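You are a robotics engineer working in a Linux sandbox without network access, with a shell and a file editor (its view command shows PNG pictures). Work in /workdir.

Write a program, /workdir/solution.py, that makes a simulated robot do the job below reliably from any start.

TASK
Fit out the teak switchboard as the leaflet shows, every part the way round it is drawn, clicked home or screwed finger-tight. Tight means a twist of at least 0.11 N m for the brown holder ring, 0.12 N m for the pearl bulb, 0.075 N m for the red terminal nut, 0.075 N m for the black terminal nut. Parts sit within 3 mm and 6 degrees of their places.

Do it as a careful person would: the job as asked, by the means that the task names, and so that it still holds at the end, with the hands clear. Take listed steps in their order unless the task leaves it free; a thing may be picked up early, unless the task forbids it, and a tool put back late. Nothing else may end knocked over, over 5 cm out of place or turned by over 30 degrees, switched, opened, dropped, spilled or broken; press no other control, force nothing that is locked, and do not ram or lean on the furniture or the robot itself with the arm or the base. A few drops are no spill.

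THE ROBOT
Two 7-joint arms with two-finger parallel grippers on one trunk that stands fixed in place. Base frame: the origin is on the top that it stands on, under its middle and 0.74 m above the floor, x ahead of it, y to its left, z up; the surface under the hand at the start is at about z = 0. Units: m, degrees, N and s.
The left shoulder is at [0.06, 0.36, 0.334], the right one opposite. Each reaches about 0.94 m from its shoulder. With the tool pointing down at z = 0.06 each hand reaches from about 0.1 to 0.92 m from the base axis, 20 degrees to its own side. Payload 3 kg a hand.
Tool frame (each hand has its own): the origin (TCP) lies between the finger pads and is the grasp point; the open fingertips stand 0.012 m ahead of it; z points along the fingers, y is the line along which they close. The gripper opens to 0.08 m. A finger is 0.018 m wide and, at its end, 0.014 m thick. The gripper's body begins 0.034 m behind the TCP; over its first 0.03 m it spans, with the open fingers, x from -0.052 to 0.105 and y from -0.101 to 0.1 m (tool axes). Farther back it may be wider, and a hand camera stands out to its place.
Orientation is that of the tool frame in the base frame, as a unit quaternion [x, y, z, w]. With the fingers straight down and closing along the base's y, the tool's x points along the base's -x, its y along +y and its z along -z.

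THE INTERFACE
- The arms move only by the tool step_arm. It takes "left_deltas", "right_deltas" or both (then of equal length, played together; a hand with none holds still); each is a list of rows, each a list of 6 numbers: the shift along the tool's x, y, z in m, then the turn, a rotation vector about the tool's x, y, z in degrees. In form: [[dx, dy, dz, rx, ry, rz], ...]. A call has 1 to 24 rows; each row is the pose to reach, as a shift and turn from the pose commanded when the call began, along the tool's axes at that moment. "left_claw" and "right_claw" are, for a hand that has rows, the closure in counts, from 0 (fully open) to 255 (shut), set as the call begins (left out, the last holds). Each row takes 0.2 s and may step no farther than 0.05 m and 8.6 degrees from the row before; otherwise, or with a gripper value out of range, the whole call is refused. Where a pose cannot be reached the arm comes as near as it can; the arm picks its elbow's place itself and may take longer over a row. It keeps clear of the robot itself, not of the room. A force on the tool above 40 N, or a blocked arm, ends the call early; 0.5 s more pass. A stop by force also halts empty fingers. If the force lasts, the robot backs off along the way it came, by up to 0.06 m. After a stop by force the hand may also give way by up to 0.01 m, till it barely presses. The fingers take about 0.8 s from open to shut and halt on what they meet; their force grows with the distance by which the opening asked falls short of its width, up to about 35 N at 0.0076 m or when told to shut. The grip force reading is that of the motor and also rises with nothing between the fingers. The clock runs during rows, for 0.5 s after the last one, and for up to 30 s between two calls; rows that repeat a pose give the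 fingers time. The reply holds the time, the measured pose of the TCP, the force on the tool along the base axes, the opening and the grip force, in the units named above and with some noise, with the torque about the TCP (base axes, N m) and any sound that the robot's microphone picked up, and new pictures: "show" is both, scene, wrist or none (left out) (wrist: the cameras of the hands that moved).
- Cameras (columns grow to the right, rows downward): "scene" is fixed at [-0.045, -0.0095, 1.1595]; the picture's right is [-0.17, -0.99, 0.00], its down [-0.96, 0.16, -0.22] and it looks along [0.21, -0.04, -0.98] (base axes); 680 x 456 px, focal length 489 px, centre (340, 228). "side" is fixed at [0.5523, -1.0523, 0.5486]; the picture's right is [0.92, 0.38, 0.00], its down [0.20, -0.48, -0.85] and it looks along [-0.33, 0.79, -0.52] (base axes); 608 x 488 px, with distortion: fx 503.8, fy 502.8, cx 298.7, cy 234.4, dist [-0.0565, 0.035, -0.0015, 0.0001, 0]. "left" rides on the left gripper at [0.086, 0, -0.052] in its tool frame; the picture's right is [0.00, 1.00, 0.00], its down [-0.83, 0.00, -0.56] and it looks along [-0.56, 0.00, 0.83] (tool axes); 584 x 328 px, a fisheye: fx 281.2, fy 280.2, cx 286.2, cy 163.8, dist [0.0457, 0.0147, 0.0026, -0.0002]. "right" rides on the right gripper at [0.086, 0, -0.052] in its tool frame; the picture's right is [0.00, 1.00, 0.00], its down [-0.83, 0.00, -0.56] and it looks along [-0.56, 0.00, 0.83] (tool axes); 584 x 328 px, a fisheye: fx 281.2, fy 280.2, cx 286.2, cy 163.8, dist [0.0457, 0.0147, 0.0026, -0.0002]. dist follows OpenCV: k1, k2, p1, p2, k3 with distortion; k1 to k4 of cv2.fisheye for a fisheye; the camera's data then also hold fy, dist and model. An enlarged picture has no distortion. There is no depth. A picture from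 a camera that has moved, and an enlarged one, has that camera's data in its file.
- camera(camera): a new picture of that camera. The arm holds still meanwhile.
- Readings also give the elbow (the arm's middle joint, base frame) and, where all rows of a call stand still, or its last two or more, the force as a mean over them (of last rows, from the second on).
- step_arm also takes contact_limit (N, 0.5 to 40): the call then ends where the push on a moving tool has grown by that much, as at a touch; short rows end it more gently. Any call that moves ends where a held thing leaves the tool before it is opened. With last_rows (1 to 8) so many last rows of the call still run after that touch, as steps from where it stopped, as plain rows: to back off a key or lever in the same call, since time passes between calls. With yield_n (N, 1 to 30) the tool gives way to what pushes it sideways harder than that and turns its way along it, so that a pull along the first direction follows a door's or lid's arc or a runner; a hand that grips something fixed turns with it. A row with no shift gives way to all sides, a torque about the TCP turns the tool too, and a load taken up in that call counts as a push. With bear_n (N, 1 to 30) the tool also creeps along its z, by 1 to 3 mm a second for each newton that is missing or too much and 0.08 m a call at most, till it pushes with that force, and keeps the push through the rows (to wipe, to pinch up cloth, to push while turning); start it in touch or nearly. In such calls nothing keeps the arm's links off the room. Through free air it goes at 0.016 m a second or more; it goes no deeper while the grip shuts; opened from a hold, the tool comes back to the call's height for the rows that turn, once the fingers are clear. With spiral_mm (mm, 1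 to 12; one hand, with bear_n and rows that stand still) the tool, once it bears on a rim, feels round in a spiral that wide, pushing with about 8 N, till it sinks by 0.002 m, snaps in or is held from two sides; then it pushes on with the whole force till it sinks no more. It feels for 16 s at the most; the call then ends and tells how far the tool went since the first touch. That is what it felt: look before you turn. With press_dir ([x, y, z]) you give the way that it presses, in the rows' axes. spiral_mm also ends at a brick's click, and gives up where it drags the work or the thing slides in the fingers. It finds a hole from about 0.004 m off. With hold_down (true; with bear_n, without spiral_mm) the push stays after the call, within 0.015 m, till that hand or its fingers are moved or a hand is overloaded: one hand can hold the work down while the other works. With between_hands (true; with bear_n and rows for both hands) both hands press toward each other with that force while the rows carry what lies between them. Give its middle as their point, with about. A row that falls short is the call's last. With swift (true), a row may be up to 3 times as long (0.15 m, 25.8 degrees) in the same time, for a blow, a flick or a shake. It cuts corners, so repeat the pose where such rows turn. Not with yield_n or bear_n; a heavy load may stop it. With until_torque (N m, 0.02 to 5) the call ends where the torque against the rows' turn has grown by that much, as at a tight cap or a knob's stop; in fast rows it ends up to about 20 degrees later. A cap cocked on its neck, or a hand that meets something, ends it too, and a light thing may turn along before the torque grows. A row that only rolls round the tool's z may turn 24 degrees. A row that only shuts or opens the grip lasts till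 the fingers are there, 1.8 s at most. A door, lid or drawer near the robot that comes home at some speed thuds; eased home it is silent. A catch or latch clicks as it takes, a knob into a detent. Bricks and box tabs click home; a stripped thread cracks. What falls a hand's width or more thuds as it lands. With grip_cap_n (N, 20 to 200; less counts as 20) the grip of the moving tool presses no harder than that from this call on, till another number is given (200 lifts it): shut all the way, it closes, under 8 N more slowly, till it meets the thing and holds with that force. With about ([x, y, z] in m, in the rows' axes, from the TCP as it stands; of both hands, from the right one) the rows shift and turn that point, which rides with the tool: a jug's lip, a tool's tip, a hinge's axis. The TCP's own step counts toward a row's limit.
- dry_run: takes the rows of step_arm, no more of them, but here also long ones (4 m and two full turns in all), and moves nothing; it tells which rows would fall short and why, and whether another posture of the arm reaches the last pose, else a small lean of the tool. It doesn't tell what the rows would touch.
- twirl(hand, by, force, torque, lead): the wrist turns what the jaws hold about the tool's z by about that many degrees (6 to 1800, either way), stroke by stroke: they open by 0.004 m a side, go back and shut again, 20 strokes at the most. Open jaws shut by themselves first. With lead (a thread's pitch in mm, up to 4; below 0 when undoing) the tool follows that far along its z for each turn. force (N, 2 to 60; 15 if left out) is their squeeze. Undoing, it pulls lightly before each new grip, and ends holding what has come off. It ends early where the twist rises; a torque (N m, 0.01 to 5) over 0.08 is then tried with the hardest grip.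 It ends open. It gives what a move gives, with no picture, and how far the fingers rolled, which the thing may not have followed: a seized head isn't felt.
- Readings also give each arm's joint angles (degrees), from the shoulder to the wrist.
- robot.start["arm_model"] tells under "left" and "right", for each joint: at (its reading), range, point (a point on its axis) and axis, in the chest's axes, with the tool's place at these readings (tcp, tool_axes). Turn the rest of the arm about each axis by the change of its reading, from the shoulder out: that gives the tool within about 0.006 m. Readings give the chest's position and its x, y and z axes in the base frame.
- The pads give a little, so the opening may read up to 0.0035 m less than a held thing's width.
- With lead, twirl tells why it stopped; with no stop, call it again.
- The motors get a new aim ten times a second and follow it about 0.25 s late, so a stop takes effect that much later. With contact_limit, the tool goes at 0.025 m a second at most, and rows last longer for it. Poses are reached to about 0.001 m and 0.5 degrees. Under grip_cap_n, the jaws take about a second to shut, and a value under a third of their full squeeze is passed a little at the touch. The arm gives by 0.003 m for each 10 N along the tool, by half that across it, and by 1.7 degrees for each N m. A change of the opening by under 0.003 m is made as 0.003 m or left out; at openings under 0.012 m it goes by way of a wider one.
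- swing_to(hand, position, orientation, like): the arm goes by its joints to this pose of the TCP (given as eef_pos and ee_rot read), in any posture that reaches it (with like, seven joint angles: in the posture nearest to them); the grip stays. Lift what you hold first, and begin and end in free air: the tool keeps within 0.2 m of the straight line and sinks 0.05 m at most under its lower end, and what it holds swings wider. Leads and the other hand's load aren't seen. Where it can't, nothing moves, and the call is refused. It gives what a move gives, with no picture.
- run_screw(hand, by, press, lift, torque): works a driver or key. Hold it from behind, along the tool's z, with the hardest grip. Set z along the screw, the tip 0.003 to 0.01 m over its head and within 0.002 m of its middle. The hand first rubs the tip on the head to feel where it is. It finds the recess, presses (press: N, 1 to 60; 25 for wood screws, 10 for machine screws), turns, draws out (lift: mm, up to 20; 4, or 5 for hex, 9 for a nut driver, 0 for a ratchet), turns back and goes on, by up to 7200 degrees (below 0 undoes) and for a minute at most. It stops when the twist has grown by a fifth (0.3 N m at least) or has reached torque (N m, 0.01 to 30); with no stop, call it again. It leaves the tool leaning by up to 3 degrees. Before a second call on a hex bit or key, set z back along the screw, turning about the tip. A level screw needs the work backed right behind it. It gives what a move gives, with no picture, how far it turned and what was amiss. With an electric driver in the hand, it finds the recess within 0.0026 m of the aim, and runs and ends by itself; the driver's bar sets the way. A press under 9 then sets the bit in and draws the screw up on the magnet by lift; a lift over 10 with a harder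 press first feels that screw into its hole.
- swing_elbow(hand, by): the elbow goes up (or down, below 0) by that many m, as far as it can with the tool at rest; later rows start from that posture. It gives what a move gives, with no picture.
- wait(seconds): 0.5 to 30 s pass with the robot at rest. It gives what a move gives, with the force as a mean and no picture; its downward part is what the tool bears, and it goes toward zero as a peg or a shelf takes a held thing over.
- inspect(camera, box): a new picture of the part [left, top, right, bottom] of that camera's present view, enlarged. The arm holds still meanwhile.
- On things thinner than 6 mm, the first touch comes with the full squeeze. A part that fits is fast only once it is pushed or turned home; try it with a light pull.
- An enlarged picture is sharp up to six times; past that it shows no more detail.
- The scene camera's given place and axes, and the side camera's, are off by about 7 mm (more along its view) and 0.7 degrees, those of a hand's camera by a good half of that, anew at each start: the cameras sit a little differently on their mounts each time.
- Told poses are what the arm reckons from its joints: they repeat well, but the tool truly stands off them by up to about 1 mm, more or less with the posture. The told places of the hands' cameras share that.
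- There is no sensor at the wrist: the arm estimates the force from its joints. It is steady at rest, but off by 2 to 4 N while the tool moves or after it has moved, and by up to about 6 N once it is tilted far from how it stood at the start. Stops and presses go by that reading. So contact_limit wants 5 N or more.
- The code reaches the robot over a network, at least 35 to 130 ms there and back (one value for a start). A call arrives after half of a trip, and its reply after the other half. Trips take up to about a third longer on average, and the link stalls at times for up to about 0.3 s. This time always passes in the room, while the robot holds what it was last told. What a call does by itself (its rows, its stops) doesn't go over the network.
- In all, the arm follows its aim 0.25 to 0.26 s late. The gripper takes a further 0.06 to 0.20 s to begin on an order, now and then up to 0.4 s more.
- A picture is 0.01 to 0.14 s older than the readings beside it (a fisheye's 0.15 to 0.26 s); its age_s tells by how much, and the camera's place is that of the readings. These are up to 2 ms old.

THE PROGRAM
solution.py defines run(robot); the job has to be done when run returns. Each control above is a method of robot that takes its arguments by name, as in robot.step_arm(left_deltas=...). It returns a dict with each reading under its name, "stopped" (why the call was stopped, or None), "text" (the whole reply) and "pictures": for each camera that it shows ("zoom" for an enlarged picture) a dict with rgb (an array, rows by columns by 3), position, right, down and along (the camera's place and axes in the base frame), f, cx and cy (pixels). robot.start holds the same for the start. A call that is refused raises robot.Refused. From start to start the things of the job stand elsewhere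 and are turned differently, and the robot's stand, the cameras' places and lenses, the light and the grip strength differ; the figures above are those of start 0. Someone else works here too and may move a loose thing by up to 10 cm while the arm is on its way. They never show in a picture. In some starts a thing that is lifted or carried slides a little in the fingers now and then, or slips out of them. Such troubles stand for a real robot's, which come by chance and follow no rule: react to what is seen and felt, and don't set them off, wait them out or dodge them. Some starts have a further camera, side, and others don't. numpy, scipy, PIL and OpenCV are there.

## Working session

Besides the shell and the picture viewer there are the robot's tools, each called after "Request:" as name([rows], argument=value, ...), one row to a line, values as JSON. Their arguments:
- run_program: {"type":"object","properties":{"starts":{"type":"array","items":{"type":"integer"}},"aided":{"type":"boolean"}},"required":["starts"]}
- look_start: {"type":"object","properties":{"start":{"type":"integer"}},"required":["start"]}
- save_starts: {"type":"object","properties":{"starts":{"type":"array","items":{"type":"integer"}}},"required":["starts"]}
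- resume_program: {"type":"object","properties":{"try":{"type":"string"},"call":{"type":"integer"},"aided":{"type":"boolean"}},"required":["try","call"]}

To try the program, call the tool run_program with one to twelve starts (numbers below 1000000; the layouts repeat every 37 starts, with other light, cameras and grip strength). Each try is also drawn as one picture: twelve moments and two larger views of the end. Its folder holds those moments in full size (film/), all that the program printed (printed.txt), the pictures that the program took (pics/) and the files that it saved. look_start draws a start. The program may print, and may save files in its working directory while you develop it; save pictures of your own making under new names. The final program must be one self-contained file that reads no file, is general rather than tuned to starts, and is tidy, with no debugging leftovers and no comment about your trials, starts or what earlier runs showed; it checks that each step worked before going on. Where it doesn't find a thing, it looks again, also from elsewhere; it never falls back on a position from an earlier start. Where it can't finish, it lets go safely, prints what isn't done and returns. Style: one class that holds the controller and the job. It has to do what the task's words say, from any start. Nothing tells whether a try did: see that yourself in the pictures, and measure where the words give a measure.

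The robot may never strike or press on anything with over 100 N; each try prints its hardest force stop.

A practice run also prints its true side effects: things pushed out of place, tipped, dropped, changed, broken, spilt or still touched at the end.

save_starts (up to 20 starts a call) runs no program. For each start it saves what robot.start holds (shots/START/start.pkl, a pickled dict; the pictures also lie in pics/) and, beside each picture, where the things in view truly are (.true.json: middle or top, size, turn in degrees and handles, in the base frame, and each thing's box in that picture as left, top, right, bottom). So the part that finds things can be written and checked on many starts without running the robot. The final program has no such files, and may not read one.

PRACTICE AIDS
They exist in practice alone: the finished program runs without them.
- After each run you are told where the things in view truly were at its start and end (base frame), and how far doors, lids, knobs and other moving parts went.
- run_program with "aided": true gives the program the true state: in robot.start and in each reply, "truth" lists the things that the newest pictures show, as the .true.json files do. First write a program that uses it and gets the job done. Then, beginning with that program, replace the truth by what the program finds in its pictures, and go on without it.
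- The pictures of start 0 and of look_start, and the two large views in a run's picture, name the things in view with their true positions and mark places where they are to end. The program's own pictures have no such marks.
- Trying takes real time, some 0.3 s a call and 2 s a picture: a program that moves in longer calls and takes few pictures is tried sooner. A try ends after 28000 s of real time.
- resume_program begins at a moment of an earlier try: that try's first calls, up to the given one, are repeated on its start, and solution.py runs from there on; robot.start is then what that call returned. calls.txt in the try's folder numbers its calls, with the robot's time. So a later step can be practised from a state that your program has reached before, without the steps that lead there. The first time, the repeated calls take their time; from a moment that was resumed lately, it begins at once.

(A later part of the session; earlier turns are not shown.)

```bash
cd /workdir && cat src/a_geometry.py src/b_shapes.py
```

```text
"""Fit out the test switchboard with two arms.

Lengths are metres and angles degrees, except in the shape tables, which are in millimetres.
Poses are 4 x 4 matrices. The board's frame has its origin in the middle of its face plate,
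x along the row of switches, y toward the leaflet and z up. A part's frame has its origin under
its foot and the board's axes when it sits the way round that the leaflet draws it.
"""
import itertools
from types import SimpleNamespace as Record

import cv2
import numpy as np
from scipy.spatial import ConvexHull
from scipy.spatial.transform import Rotation

MM = 0.001
HANDS = ("left", "right")


# ---------------------------------------------------------------- poses

def shift(x=0.0, y=0.0, z=0.0):
    pose = np.eye(4)
    pose[:3, 3] = x, y, z
    return pose


def turn(x=0.0, y=0.0, z=0.0):
    """The turn about a rotation vector given in degrees."""
    pose = np.eye(4)
    pose[:3, :3] = cv2.Rodrigues(np.radians([float(x), float(y), float(z)]))[0]
    return pose


def inverse(pose):
    back = np.eye(4)
    back[:3, :3] = pose[:3, :3].T
    back[:3, 3] = -pose[:3, 3] @ pose[:3, :3]
    return back


def carry(pose, points):
    return np.asarray(points) @ pose[:3, :3].T + pose[:3, 3]


def carry_each(poses, points):
    return points @ poses[:, :3, :3].transpose(0, 2, 1) + poses[:, None, :3, 3]


def apart(pose, other):
    """The distance and the angle between two poses."""
    cosine = ((pose[..., :3, :3] * other[..., :3, :3]).sum((-1, -2)) - 1) / 2
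    return np.linalg.norm(pose[..., :3, 3] - other[..., :3, 3], axis=-1), np.degrees(np.arccos(np.clip(cosine, -1, 1)))


def close(pose, other, distance, angle):
    gap, swing = apart(pose, other)
    return gap < distance and swing < angle


def rotation_vector(pose):
    return Rotation.from_matrix(pose[:3, :3]).as_rotvec(degrees=True)


def heading(pose):
    return np.degrees(np.arctan2(pose[1, 0], pose[0, 0]))


def lean(pose):
    """The angle between a frame's z axis and the vertical."""
    return np.degrees(np.arccos(np.clip(pose[2, 2], -1, 1)))


def wrap(angle, period=360.0):
    return (angle + period / 2) % period - period / 2


def unit(vectors):
    vectors = np.asarray(vectors, float)
    return vectors / (np.linalg.norm(vectors, axis=-1, keepdims=True) + 1e-12)


def about(point, motion):
    """A motion whose turn is centred on the given point."""
    return shift(*point) @ motion @ shift(*-np.asarray(point))


# ---------------------------------------------------------------- shapes

def section(z, width, length=None, radius=None, at=(0, 0)):
    """Corners of a level outline: a circle, or a rectangle with rounded corners."""
    if length is None:
        length, radius = width, width / 2
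    radius = radius or 0.0
    steps = 1 if radius == 0 else 3 if radius < 2.2 else 5 if radius < 6 else 9
    corners = []
    for quarter, (sx, sy) in enumerate(((1, 1), (-1, 1), (-1, -1), (1, -1))):
        for angle in np.radians(90 * quarter + np.linspace(0, 90, steps)):
            corners.append((at[0] + sx * (width / 2 - radius) + radius * np.cos(angle),
                            at[1] + sy * (length / 2 - radius) + radius * np.sin(angle), z))
    corners = np.array(corners) * MM
    return corners[np.linalg.norm(corners - np.roll(corners, 1, 0), axis=1) > 1e-7]


def solid(colour, *sections):
    """The convex body spanned by some outlines."""
    corners = np.vstack(sections)
    planes = np.unique(ConvexHull(corners).equations.round(6), axis=0)
    middle = (corners.min(0) + corners.max(0)) / 2
    return Record(colour=colour, corners=corners, planes=planes, middle=middle,
                  radius=np.linalg.norm(corners - middle, axis=1).max())


def prism(colour, bottom, top, width, length=None, radius=None, at=(0, 0)):
    return solid(colour, section(bottom, width, length, radius, at), section(top, width, length, radius, at))


def pillow(colour, bottom, top, width, length, radius):
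    """A box with all its edges rounded."""
    sections = []
    for angle in np.radians((0, 45, 90)):
        inset, rise = radius * (1 - np.cos(angle)), radius * (1 - np.sin(angle))
        for z in (bottom + rise, top - rise):
            sections.append(section(z, width - 2 * inset, length - 2 * inset, round(radius - inset, 6)))
    return solid(colour, *sections)


def lathe(colour, *profile, at=(0, 0)):
    """A round body from pairs of height and diameter."""
    return solid(colour, *(section(z, diameter, at=at) for z, diameter in profile))


def mark(colour, corners):
    """An outline that shows on an upper face; its colour, if any, fills it."""
    return Record(colour=colour, corners=corners)


def shape(solids, marks=(), **facts):
    corners = np.vstack([body.corners for body in solids])
    middle = (corners.min(0) + corners.max(0)) / 2
    return Record(solids=list(solids), marks=list(marks), corners=corners, middle=middle,
                  radius=np.linalg.norm(corners - middle, axis=1).max(), **facts)


def pierce(starts, rays, body, grow=0.0):
    """The shares of their length at which rays enter and leave a convex body; a miss leaves first."""
    outside = starts @ body.planes[:, :3].T + body.planes[:, 3] - grow
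    slope = rays @ body.planes[:, :3].T
    slope[np.abs(slope) < 1e-12] = 1e-12
    crossing = -outside / slope
    return np.where(slope < 0, crossing, 0).max(1, initial=0), np.where(slope > 0, crossing, 1).min(1, initial=1)
# ---------------------------------------------------------------- the things of the job

UPRIGHT = np.eye(4)


def pinch(height, width, across):
    """A way to hold a part: the pads' height on it, its width there and the closing line's heading.

    A heading of None stands for a round part, which can be held any way round.
    """
    return Record(height=height * MM, width=width * MM, across=across)


def part(solids, marks=(), *, holds, spare_holds=(), period, alike=None, ink=(), ink_sign=1):
    """A loose part.

    holds suit fitting it and spare_holds only moving it. It looks the same after a turn by
    `period` (0: any turn), its outline after a turn by `alike`; the ink spots, lighter
    (ink_sign 1) or darker (-1) than their face, tell those turns apart.
    """
    return shape(solids, marks, holds=holds, spare_holds=spare_holds, period=period,
                 alike=period if alike is None else alike, ink=np.array(ink) * MM, ink_sign=ink_sign)


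def switch_module(colour):
    rocker = [solid(colour, MM * np.array([(x, end * y, z) for x in (-8.6, 8.6)
                                           for y, z in ((0, 32), (17, 32), (0, 33.1), (17, 35.2))]))
              for end in (1, -1)]
    return part([prism("slate", 0, 24, 20.6, 40.6), pillow(colour, 24, 33, 24.6, 44.6, 1.3), *rocker],
                holds=[pinch(33.8, 44.6, 90)], period=180,
                spare_holds=[pinch(28.5, 44.6, 90), pinch(28.5, 24.6, 0), pinch(11, 40.6, 90), pinch(11, 20.6, 0)])


def pilot_light(colour):
    return part([prism("black", 0, 23, 15.6), prism("grey", 23, 26, 20.8),
                 lathe(colour, (26, 18), (34.3, 18), (37.4, 12.2))],
                holds=[pinch(32.8, 20.8, None)], spare_holds=[pinch(24.5, 20.8, None), pinch(10, 15.6, None)], period=0)


def terminal_nut(colour):
    return part([lathe(colour, (0, 16), (12.8, 16), (15, 9))],
                holds=[pinch(10, 16, None)], spare_holds=[pinch(7, 16, None)], period=0)


def capacitor(colour, diameter):
    return part([lathe(colour, (0, diameter), (49, diameter), (50, diameter - 2))],
                [mark("olive", section(50.2, diameter - 4))],
                holds=[pinch(38, diameter, None)], spare_holds=[pinch(25, diameter, None)],
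                period=180, alike=0, ink=[(x, y, 50.4) for x in np.linspace(-1.8, 1.8, 7) for y in (-4, 4)])


def patch(x, y, z, half):
    return [(x + dx, y + dy, z) for dx in np.linspace(-half, half, 7) for dy in np.linspace(-half, half, 7)]


PINS = (((0, 11), 7, 1), ((9.5, -11), 5, 6), ((-9.5, -11), 5, 6))        # place, diameter, height of the tip

SHAPES = {
    "red switch": switch_module("red"),
    "white switch": switch_module("white"),
    "green switch": switch_module("green"),
    "regulator": part(
        [prism("slate", 0, 24, 40.6, 40.6), pillow("white", 24, 33, 44.6, 44.6, 1.3), prism("grey", 33, 42.6, 6)],
        holds=[pinch(33.8, 44.6, 90), pinch(33.8, 44.6, 0)], period=360, alike=90, ink_sign=-1,
        spare_holds=[pinch(z, width, across) for z, width in ((28.5, 44.6), (11, 40.6)) for across in (0, 90)],
        ink=[spot for angle in np.radians(np.linspace(-45, 225, 6))
             for spot in patch(16 * np.cos(angle), 16 * np.sin(angle), 33, 2.2)]),
    "outlet": part(
        [prism("slate", 0, 24, 40.6, 40.6), prism("white", 24, 33, 44.6, 44.6)],
        [mark(None, section(33, 44.6, 44.6))] + [mark("slate", section(33, size + 0.9, at=at)) for at, size, _ in PINS],
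        holds=[pinch(33.8, 44.6, 90), pinch(33.8, 44.6, 0)], period=360, alike=90, ink_sign=-1,
        spare_holds=[pinch(z, width, across) for z, width in ((28.5, 44.6), (11, 40.6)) for across in (0, 90)],
        ink=[spot for at, _, _ in PINS for spot in patch(*at, 33, 1.8)]),
    "fuse carrier": part(
        [prism("grey", 0, 16, 14.8, 44.8), pillow("white", 16, 20, 23, 54, 1), pillow("white", 20, 36, 13, 40, 2.4)],
        holds=[pinch(30, 13, 0), pinch(30, 40, 90)], period=180,
        spare_holds=[pinch(18, 54, 90), pinch(18, 23, 0)]),
    "orange pilot light": pilot_light("orange"),
    "blue pilot light": pilot_light("blue"),
    "red nut": terminal_nut("red"),
    "black nut": terminal_nut("black"),
    "grey capacitor": capacitor("grey", 27),
    "blue capacitor": capacitor("blue", 30),
    "knob": part(
        [lathe("black", (0, 24), (14.8, 24), (16.2, 21.6))], [mark("white", section(16.4, 1.5, 8, at=(0, 6)))],
        holds=[pinch(10.5, 24, None)], spare_holds=[pinch(8, 24, None), pinch(5, 24, None)],
        period=360, alike=0, ink=[(x, y, 16.4) for x in (-0.4, 0, 0.4) for y in np.linspace(3, 9.5, 8)]),
    "tester": part(
        [pillow("yellow", 20.4, 44.4, 40, 40, 4.2)]
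        + [lathe("brass", (tip, size - 2), (tip + 1, size), (20.4, size), at=at) for at, size, tip in PINS],
        holds=[pinch(34, 40, 0), pinch(34, 40, 90)], spare_holds=[pinch(32.4, 40, 0), pinch(32.4, 40, 90)], period=360),
    "holder ring": part(
        [lathe("brown", (0, 49), (15, 49), (16, 47))], [mark("open", section(16, 38.5))],
        holds=[pinch(10.5, 49, None)], spare_holds=[pinch(8, 49, None), pinch(5.5, 49, None)], period=0),
    "bulb": part(
        [lathe("grey", (0, 11), (6.3, 26), (24.4, 26)), lathe("white", (24.4, 26), (34, 28.4)),
         lathe("white", *[(50.8 + 22.5 * np.sin(a), 45 * np.cos(a)) for a in np.radians(np.arange(-48, 90, 12))])],
        holds=[pinch(50.8, 45, None)], period=0),
    "square rest": part([prism("wood", 0, 24, 46, 46)],
                        [mark(None, section(24, 46, 46)), mark("open", section(24, 32, 32))], holds=[], period=90),
    "round rest": part([prism("wood", 0, 24, 48)],
                       [mark(None, section(24, 48)), mark("open", section(24, 28))], holds=[], period=0),
}


def seat(step, kind, x, y, z, mouth, on=None, pitch=None, torque=None):
    """Where a part belongs on the board: its foot's place, and the height at which the foot enters."""
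    return Record(step=step, kind=kind, pose=shift(x * MM, y * MM, z * MM), depth=(mouth - z) * MM,
                  on=on, pitch=pitch, torque=torque)


SEATS = (
    seat(2, "red switch", -75, -40, -24, 0),
    seat(2, "white switch", -37, -40, -24, 0),
    seat(2, "green switch", 1, -40, -24, 0),
    seat(3, "regulator", 52, -40, -24, 0),
    seat(3, "outlet", 118, -40, -24, 0),
    seat(4, "orange pilot light", -141, -40, -23, 0),
    seat(4, "blue pilot light", -108, -40, -23, 0),
    seat(4, "fuse carrier", -84, 36, 0, 16),
    seat(4, "fuse carrier", -128, 36, 0, 16),
    seat(5, "red nut", 52, 56, 6, 16, pitch=1.0, torque=0.075),
    seat(5, "black nut", 52, 18, 6, 16, pitch=1.0, torque=0.075),
    seat(5, "grey capacitor", 97, 36, 0, 14),
    seat(5, "blue capacitor", 137, 36, 0, 14),
    seat(6, "knob", 52, -40, 10, 19, on="regulator"),
    seat(6, "tester", 118, -40, -11.4, 8, on="outlet"),
    seat(7, "holder ring", -12, 36, 6, 34, pitch=2.0, torque=0.11),
    seat(7, "bulb", -12, 36, 8, 34, on="holder ring", pitch=3.6, torque=0.12),
)

BOARD_HEIGHT = 41.8 * MM
OPENINGS = ([section(0, 16.2, at=(x, -40)) for x in (-141, -108)]
            + [section(0, 21.6, 41.6, at=(x, -40)) for x in (-75, -37, 1)]
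            + [section(0, 41.6, 41.6, at=(x, -40)) for x in (52, 118)])
BOARD = shape(
    [prism(None, -42, 0, 320, 160), prism(None, -42, -36, 354, 22),
     prism("white", 0, 6, 60, at=(-12, 36)), prism("brass", 6, 34, 37, at=(-12, 36)),
     prism("grey", 0, 14, 33.8, at=(97, 36)), prism("grey", 0, 14, 36.8, at=(137, 36))]
    + [prism("white", 0, 15.7, 26.5, 56.6, at=(x, 36)) for x in (-128, -84)]
    + [prism("grey", 0, 6, 18, at=(52, y)) for y in (18, 56)] + [prism("brass", 6, 15, 5, at=(52, y)) for y in (18, 56)],
    [mark(None, corners) for corners in (
        section(0, 320, 160), *OPENINGS, *(section(0.2, 18, 5, at=(x, -12.5)) for x in (-141, -108, -75, 1)),
        *(section(15.7, *size, at=(x, 36)) for x in (-128, -84) for size in ((16.1, 45.9), (26.5, 56.6))),
        section(32.7, 27.7, at=(-12, 36)), section(14, 29.5, at=(97, 36)), section(14, 32.5, at=(137, 36)),
        section(14, 33.8, at=(97, 36)), section(14, 36.8, at=(137, 36)))])

# The leaflet's frame has its origin in the middle of its lower edge; y points away from the reader.
LEAFLET_SHEET = MM * np.array([(210, 191, 232), (-210, 191, 232), (-210, 0, 4), (210, 0, 4)])
LEAFLET = shape([solid(None, LEAFLET_SHEET - (0, 0, MM), section(0, 420, 191, at=(0, 95.5)))], [mark(None, LEAFLET_SHEET)])
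BEHIND_LEAFLET = prism(None, 0, 1500, 3000, 500, at=(0, 490))

# The robot: what stands on the table in the base frame, and a hand in its tool frame.
TRUNK = [prism(None, 0, 60, 90), prism(None, 0, 115, 160, 60), prism(None, 0, 1500, 300, 50, at=(-120, 0))]
ARM_FOOT = [prism(None, 0, 140, 160), prism(None, 0, 140, 150, 190, at=(-85, 0)), prism(None, 0, 420, 140)]
PALM = [solid(None, section(-34, 38, 202, 8), section(-95, 63, 206, 12), section(-126, 63, 206, 12)),
        prism(None, -92, -45, 26, 38, at=(-40, 0)),
        solid(None, MM * np.array([(x, y, z) for y in (-16, 16) for x, z in ((76, -59), (96, -45), (106, -61), (86, -75))])),
        solid(None, MM * np.array([(x, y, z) for y in (-6, 6) for x, z in ((30, -98), (30, -84), (86, -72), (86, -58))])),
        prism(None, -290, -100, 100)]
PAD_AHEAD = 3 * MM                      # the middle of the pads lies this far ahead of the tool's origin


def fingers(opening):
    """Both fingers at an opening given in metres."""
    return [solid(None, *(section(z, width, outer - inner, at=(0, side * (opening / MM + inner + outer) / 2))
                          for z, width, inner, outer in piece))
            for side in (1, -1)
            for piece in (((12, 18, 0, 12), (-6, 18, 0, 18)), ((-6, 18, 5, 18), (-24, 21, 10, 26), (-38, 21, 8, 27)))]
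```

```bash
cd /workdir && cat src/c_edges.py src/d_board.py src/e_arm.py src/f_room.py
```

```text
# ---------------------------------------------------------------- fitting shapes to edges

def picture_pose(picture):
    """The pose of a camera as the robot tells it."""
    u, _, vt = np.linalg.svd(np.column_stack([picture["right"], picture["down"], picture["along"]]))
    pose = shift(*picture["position"])
    pose[:3, :3] = u @ vt
    return pose


def make_view(picture):
    """A picture without distortion, ready for measuring in."""
    rgb = cv2.GaussianBlur(np.asarray(picture["rgb"], np.float32), (0, 0), 0.8)
    told = picture_pose(picture)
    return Record(rgb=rgb, f=picture["f"], centre=np.array([picture["cx"], picture["cy"]]) - 0.5,
                  size=np.array(rgb.shape[1::-1]), told=told, pose=told, blockers=[])


def project(view, points):
    """Pixels of points that are given in the camera's frame."""
    return points[..., :2] / np.maximum(points[..., 2:], 1e-3) * view.f + view.centre


def sample(image, pixels):
    pixels = np.asarray(pixels, np.float32)
    return cv2.remap(image, pixels[..., 0], pixels[..., 1], cv2.INTER_LINEAR, borderMode=cv2.BORDER_REPLICATE)


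def hidden(points, eye, body, grow=-0.15 * MM):
    """Which points a convex body hides from the eye, all in the body's frame."""
    rays = eye - points
    along = np.clip(((body.middle - points) * rays).sum(1) / (rays * rays).sum(1), 0, 1)
    near = np.linalg.norm(points + along[:, None] * rays - body.middle, axis=1) < body.radius + 2 * max(grow, 0)
    if near.any():
        enter, leave = pierce(points[near], rays[near], body, grow)
        near[near] = enter < leave
    return near


def beads(corners, spacing):
    """Evenly spaced points on a closed polygon, and its direction at each."""
    sides = np.roll(corners, -1, 0) - corners
    lengths = np.linalg.norm(sides, axis=1)
    ends = np.cumsum(lengths)
    count = max(8, int(ends[-1] / spacing))
    way = (np.arange(count) + 0.5) * ends[-1] / count
    side = np.searchsorted(ends, way)
    direction = unit(sides[side])
    return corners[side] + direction * (way - ends[side] + lengths[side])[:, None], direction


def outline(view, form, seen, spacing):
    """Visible edge points of a shape whose pose in the camera's frame is `seen`.

    Returns the points in the shape's frame, their pixels and the edges' normals in the picture.
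    """
    eye = inverse(seen)[:3, 3]
    loops = [spot.corners for spot in form.marks if unit(eye - spot.corners[0])[2] > 0.15]
    for body in form.solids:
        if body.colour:
            pixels = project(view, carry(seen, body.corners)).astype(np.float32)
            loops.append(body.corners[cv2.convexHull(pixels, returnPoints=False)[:, 0]])
    points, directions = map(np.vstack, zip(*(beads(loop, spacing) for loop in loops)))
    ahead = carry(seen, points)
    pixels = project(view, ahead)
    keep = (pixels > 3).all(1) & (pixels < view.size - 4).all(1) & (ahead[:, 2] > 0.02)
    for body in form.solids:
        keep[keep] = ~hidden(points[keep], eye, body)
    for body, pose in view.blockers:
        back = inverse(pose)
        keep[keep] = ~hidden(carry(back, ahead[keep]), back[:3, 3], body, grow=1.0 * MM)
    along = unit(project(view, carry(seen, points + 1e-4 * directions)) - pixels)
    return points[keep], pixels[keep], np.column_stack([along[keep, 1], -along[keep, 0]])


def find_edges(view, pixels, normals, reach):
    """The offset along each normal of the likeliest edge within reach, and its contrast."""
    steps = np.arange(-np.ceil(reach) - 2, np.ceil(reach) + 3)
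    line = pixels[:, None] + steps[None, :, None] * normals[:, None]
    beside = normals[:, None, ::-1] * (1, -1)
    profile = sum(sample(view.rgb, line + side * beside) for side in (-2, 0, 2)) / 3
    slope = np.linalg.norm(profile[:, 2:] - profile[:, :-2], axis=2)
    contrast = slope / (profile[:, 1:-1].mean(2) + 40)
    peak = (slope[:, 1:-1] >= slope[:, :-2]) & (slope[:, 1:-1] > slope[:, 2:])
    merit = peak * np.sqrt(np.minimum(contrast[:, 1:-1], 0.6)) * np.exp(-0.5 * (steps[2:-2] / reach) ** 2)
    best = merit.argmax(1) + 1
    rows = np.arange(len(best))
    before, top, after = (slope[rows, best + k] for k in (-1, 0, 1))
    fraction = np.clip(0.5 * (before - after) / np.minimum(before - 2 * top + after, -1e-6), -0.5, 0.5)
    return steps[best + 1] + fraction, contrast[rows, best] * (merit.max(1) > 0)


def fit_edges(views, form, place, spreads, reaches, spacing=1.2 * MM, start=None):
    """Adjust the numbers of `place` until the shape's edges lie on those of the pictures.

    place(numbers, view) is the shape's pose in that camera's frame; spreads say how far each
    number may plausibly be from zero. Returns the numbers and the share of edge points that fit.
    """
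    spreads = np.asarray(spreads, float)
    numbers = np.zeros(len(spreads)) if start is None else np.array(start, float)
    support = 0.0
    for reach in reaches:
        matches = []
        for view in views:
            seen = place(numbers, view)
            points, pixels, normals = outline(view, form, seen, spacing)
            if len(points):
                span = max(2.0, reach * view.f / np.median(carry(seen, points)[:, 2]))
                offsets, contrast = find_edges(view, pixels, normals, span)
                matches.append(Record(view=view, points=points, normals=normals, contrast=contrast,
                                      goals=pixels + offsets[:, None] * normals, span=np.full(len(points), span)))
        if sum(len(match.points) for match in matches) < 12:
            return numbers, 0.0

        def misfit(trial):
            return np.concatenate([
                ((project(m.view, carry(place(trial, m.view), m.points)) - m.goals) * m.normals).sum(1)
                for m in matches])

        contrast = np.concatenate([match.contrast for match in matches])
        span = np.concatenate([match.span for match in matches])
        errors = misfit(numbers)
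        slopes = np.column_stack([(misfit(numbers + 1e-3 * step) - errors) / 1e-3 for step in np.diag(spreads)])
        change = np.zeros(len(spreads))
        for scale in (0.6, 0.4, 0.3, 0.25):
            weights = np.clip(contrast / 0.15, 0, 1) ** 2 / (1 + ((errors + slopes @ change) / (scale * span)) ** 2) ** 2
            weighted = slopes.T * (weights / span ** 2)
            change = -np.linalg.solve(weighted @ slopes + np.eye(len(spreads)), weighted @ errors + numbers / spreads)
        numbers = numbers + change * spreads
        support = np.mean((np.abs(errors + slopes @ change) < 0.5 * span) * np.clip((contrast - 0.03) / 0.05, 0, 1))
    return numbers, support
# ---------------------------------------------------------------- finding the board and the leaflet

def glimpse(view, points):
    """The pixels of points of the base frame, and which of them the view shows."""
    ahead = carry(inverse(view.pose), points)
    pixels = project(view, ahead)
    return pixels, (pixels > 0).all(-1) & (pixels < view.size - 1).all(-1) & (ahead[..., 2] > 0.02)


def mosaic(views, images, points):
    """The mean of what one image per view holds at a grid of points."""
    total = count = 1e-6
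    for view, image in zip(views, images):
        pixels, shown = glimpse(view, points)
        total, count = total + shown * sample(image, pixels), count + shown
    return (total / (count + 1e-3)).astype(np.float32)


def fit_pose(views, form, pose, spreads, reaches, spacing=1.2 * MM):
    """The pose near the given one that suits the pictures best, and the share of edges that fit.

    The spreads (mm and degrees) go by the shape's own axes; the reaches are in mm.
    """
    def moved(numbers):
        return pose @ about(form.middle, shift(*numbers[:3] * MM) @ turn(*numbers[3:]))

    numbers, support = fit_edges(views, form, lambda numbers, view: inverse(view.pose) @ moved(numbers),
                                 np.maximum(spreads, 1e-3), np.array(reaches) * MM, spacing)
    return moved(numbers), support


def find_board(views):
    """The pose of the board, by the cream colour and then the edges of its face plate."""
    cell = 5 * MM
    grid = np.moveaxis(np.mgrid[0:0.8:cell, -0.7:0.7:cell, BOARD_HEIGHT:1][..., 0], 0, -1)
    cream = mosaic(views, [(view.rgb[..., :2].min(2) - view.rgb[..., 2]) / (view.rgb.mean(2) + 60) for view in views], grid)
    cream = np.clip(cream - np.median(cream), 0, 0.12)
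    guesses = []
    for angle in range(0, 180, 3):
        stencil = np.zeros((91, 91), np.float32)
        for size, weight in (((380, 220), -1), ((320, 160), 1)):
            corners = carry(turn(z=angle), section(0, *size))[:, 1::-1] / cell + 45
            cv2.fillConvexPoly(stencil, np.int32(corners * 16), weight, shift=4)
        _, merit, _, (column, row) = cv2.minMaxLoc(cv2.filter2D(cream, -1, stencil, borderType=cv2.BORDER_CONSTANT))
        guesses.append((merit, angle, *grid[row, column]))
    _, angle, *place = max(guesses)
    views = [view for view in views if glimpse(view, place)[1]]
    pose, support = max((fit_pose(views, BOARD, shift(*place) @ turn(z=angle + flip), (10, 10, 0, 0, 0, 3), (12, 9, 6, 5), 5 * MM)
                         for flip in (0, 180)), key=lambda fit: fit[1])
    return pose, support


def calibrate(views, board):
    """The board's pose and the error of a camera's mount, from that camera's views of the board."""
    def unpack(numbers):
        return board @ shift(*numbers[:3]) @ turn(z=numbers[3]), shift(*numbers[4:7]) @ turn(*numbers[7:])

    def place(numbers, view):
        pose, error = unpack(numbers)
        return inverse(view.told @ error) @ pose

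    numbers, support = fit_edges(views, BOARD, place, [0.01, 0.01, 0.001, 2] + [0.005] * 3 + [0.5] * 3,
                                 MM * np.array([9, 8, 6, 4, 3, 2, 1.2, 1]), 4 * MM)
    return *unpack(numbers), support
# ---------------------------------------------------------------- the arms

DOWN = turn(y=180)                      # the tool pointing down, its camera toward the robot


def read_arm(model, chest):
    """An arm's joints in the base frame."""
    tool = shift(*(np.array(model["tcp"]) + chest))
    tool[:3, :3] = np.array(model["tool_axes"]).T
    points = np.array(model["point"]) + chest
    return Record(at=np.array(model["at"]), limits=np.array(model["range"]), points=points,
                  axes=unit(model["axis"]), tool=tool, shoulder=points[0], sense=np.sign(model["axis"][0][2]))


def forward(arm, joints):
    """Tool poses, joint points and joint axes for rows of joint angles."""
    angles = np.radians(np.atleast_2d(joints) - arm.at)
    chain = np.tile(np.eye(4), (len(angles), 1, 1))
    points, axes = [], []
    for point, axis, angle in zip(arm.points, arm.axes, angles.T):
        points.append(chain[:, :3, :3] @ point + chain[:, :3, 3])
        axes.append(chain[:, :3, :3] @ axis)
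        cross = np.cross(np.eye(3), axis)
        link = np.tile(np.eye(4), (len(angles), 1, 1))
        link[:, :3, :3] += np.sin(angle)[:, None, None] * cross + (1 - np.cos(angle))[:, None, None] * (cross @ cross)
        link[:, :3, 3] = point - link[:, :3, :3] @ point
        chain = chain @ link
    return chain @ arm.tool, np.stack(points, 1), np.stack(axes, 1)


def solve_arm(arm, tools, seed=None):
    """Joint angles with the elbow up for each tool pose, and whether they reach it."""
    tools = np.asarray(tools).reshape(-1, 4, 4)
    if seed is None:
        flange = tools[:, :3, 3] - 0.2 * tools[:, :3, 2] - arm.shoulder
        azimuth = np.degrees(np.arctan2(flange[:, 1], flange[:, 0]))
        roll = np.degrees(np.arctan2(-tools[:, 0, 1] - tools[:, 1, 0], tools[:, 1, 1] - tools[:, 0, 0]))
        joints = np.tile([0.0, 20.0, 0.0, 125.0, 0.0, 40.0, 0.0], (len(tools), 1))
        middle = arm.limits[6].mean()
        joints[:, 0] = arm.sense * azimuth
        joints[:, 6] = middle + wrap(arm.sense * (azimuth - roll) - middle)
    else:
        joints = np.tile(np.asarray(seed, float), (len(tools), 1))
    for step in range(16):
        reached, points, axes = forward(arm, joints)
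        error = np.hstack([tools[:, :3, 3] - reached[:, :3, 3],
                           0.15 * np.cross(reached[:, :3, :3], tools[:, :3, :3], axis=1).sum(2)])
        slopes = np.concatenate([np.cross(axes, reached[:, None, :3, 3] - points), 0.3 * axes], 2)
        upright = np.diag([0, 0, 0.004, 0, 0.001, 0, 0]) * (step < 11)
        pull = slopes @ error[:, :, None] - (np.radians(joints) @ upright)[:, :, None]
        change = np.degrees(np.linalg.solve(slopes @ slopes.transpose(0, 2, 1) + upright + 1e-4 * np.eye(7), pull))[..., 0]
        change *= 25 / np.maximum(25, np.abs(change).max(1, keepdims=True))
        joints = np.clip(joints + change, *arm.limits.T)
    return joints, np.linalg.norm(error, axis=1) < 1 * MM
# ---------------------------------------------------------------- room for the hands

CELL = 2 * MM
MAP_CORNER, MAP_CELLS = np.array([-0.4, -1.1]), np.array([800, 1100])
MARGINS = (1, 3, 6, 11)                 # in cells
BALL = unit([spot for spot in itertools.product((-1, 0, 1), (-1, 0, 1), (-1, 0)) if any(spot)])


def cell_of(points):
    return np.clip(((points[..., :2] - MAP_CORNER) / CELL).astype(int), 0, MAP_CELLS - 1)


def pile_up(relief, solids, pose):
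    """Raise a map of heights to the tops of some bodies."""
    back = inverse(pose)
    for body in solids:
        corners = carry(pose, body.corners)
        (top, left), (bottom, right) = cell_of(corners.min(0)), cell_of(corners.max(0)) + 1
        spots = MAP_CORNER + CELL * (np.mgrid[top:bottom, left:right].reshape(2, -1).T + 0.5)
        enter, leave = pierce(carry(back, np.column_stack([spots, np.full(len(spots), 2)])), -2 * back[:3, 2], body)
        window = relief[top:bottom, left:right]
        window[:] = np.maximum(window, np.where(enter < leave, 2 - 2 * enter, 0).reshape(window.shape))


def widen(relief):
    """The map with everything on it grown sideways by each of the margins."""
    layers = []
    for cells in range(1, MARGINS[-1] + 1):
        relief = cv2.dilate(relief, cv2.getStructuringElement(cv2.MORPH_CROSS if cells % 2 else cv2.MORPH_RECT, (3, 3)))
        if cells in MARGINS:
            layers.append(relief)
    return np.stack(layers, -1)


def headroom(layers, points):
    """For rows of points, how far the lowest lies above each layer of the map."""
    cells = cell_of(points)
    return (points[..., 2:].astype(np.float32) - layers[cells[..., 0], cells[..., 1]]).min(-2)


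def skin(solids, spacing):
    """Points spread over the surfaces of some bodies."""
    points = []
    for body in solids:
        low, high = body.corners.min(0), body.corners.max(0)
        grid = np.array(list(itertools.product(*map(np.linspace, low, high, 2 + ((high - low) // spacing).astype(int)))))
        rays = grid[((grid == low) | (grid == high)).any(1)] - body.middle
        points.append(body.middle + rays * pierce(body.middle, rays, body)[1][:, None])
    return np.vstack(points)


PALM_SKIN = np.vstack([skin(PALM[:-1], 12 * MM), skin(PALM[-1:], 25 * MM)])


def arm_skin(arm, joints, tools):
    """Points on the palm, the wrist and the forearm for rows of postures."""
    _, points, axes = forward(arm, joints)
    elbow, wrist, side = points[:, 3], points[:, 5], 0.06 * axes[:, 5]
    centres = np.stack([wrist + side, wrist - side, wrist, 0.75 * wrist + 0.25 * elbow, (wrist + elbow) / 2], 1)
    balls = (centres[:, :, None] + 0.06 * BALL).reshape(len(tools), centres.shape[1] * len(BALL), 3)
    return np.concatenate([carry_each(tools, PALM_SKIN), balls], 1)


def slack(arm, joints):
    """How many degrees postures keep from where the arm would begin to swing its elbow aside."""
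    reserve = np.array([(20, 20), (10, 10), (20, 20), (30, 3), (20, 20), (8, 20), (29, 29)])
    return np.minimum(joints - arm.limits[:, 0] - reserve[:, 0], arm.limits[:, 1] - reserve[:, 1] - joints).min(1)


def between(start, goal, shares):
    """Poses on the straight way from one pose to another."""
    swing = rotation_vector(inverse(start) @ goal)
    return np.array([shift(*share * (goal - start)[:3, 3]) @ start @ turn(*share * swing) for share in shares])


def paced(poses, stride):
    """As many of the closely spaced poses of a way as make rows of at most one stride."""
    distances, angles = apart(poses[:-1], poses[1:])
    way = np.r_[0, np.cumsum(np.maximum(distances / stride, angles / 7.5) + 1e-6)]
    places = np.interp(np.linspace(0, way[-1], int(way[-1] + 0.98) + 1)[1:], way, np.arange(len(poses)) - 1e-9)
    return [between(poses[int(place)], poses[int(place) + 1], [place % 1])[0] for place in places]
```

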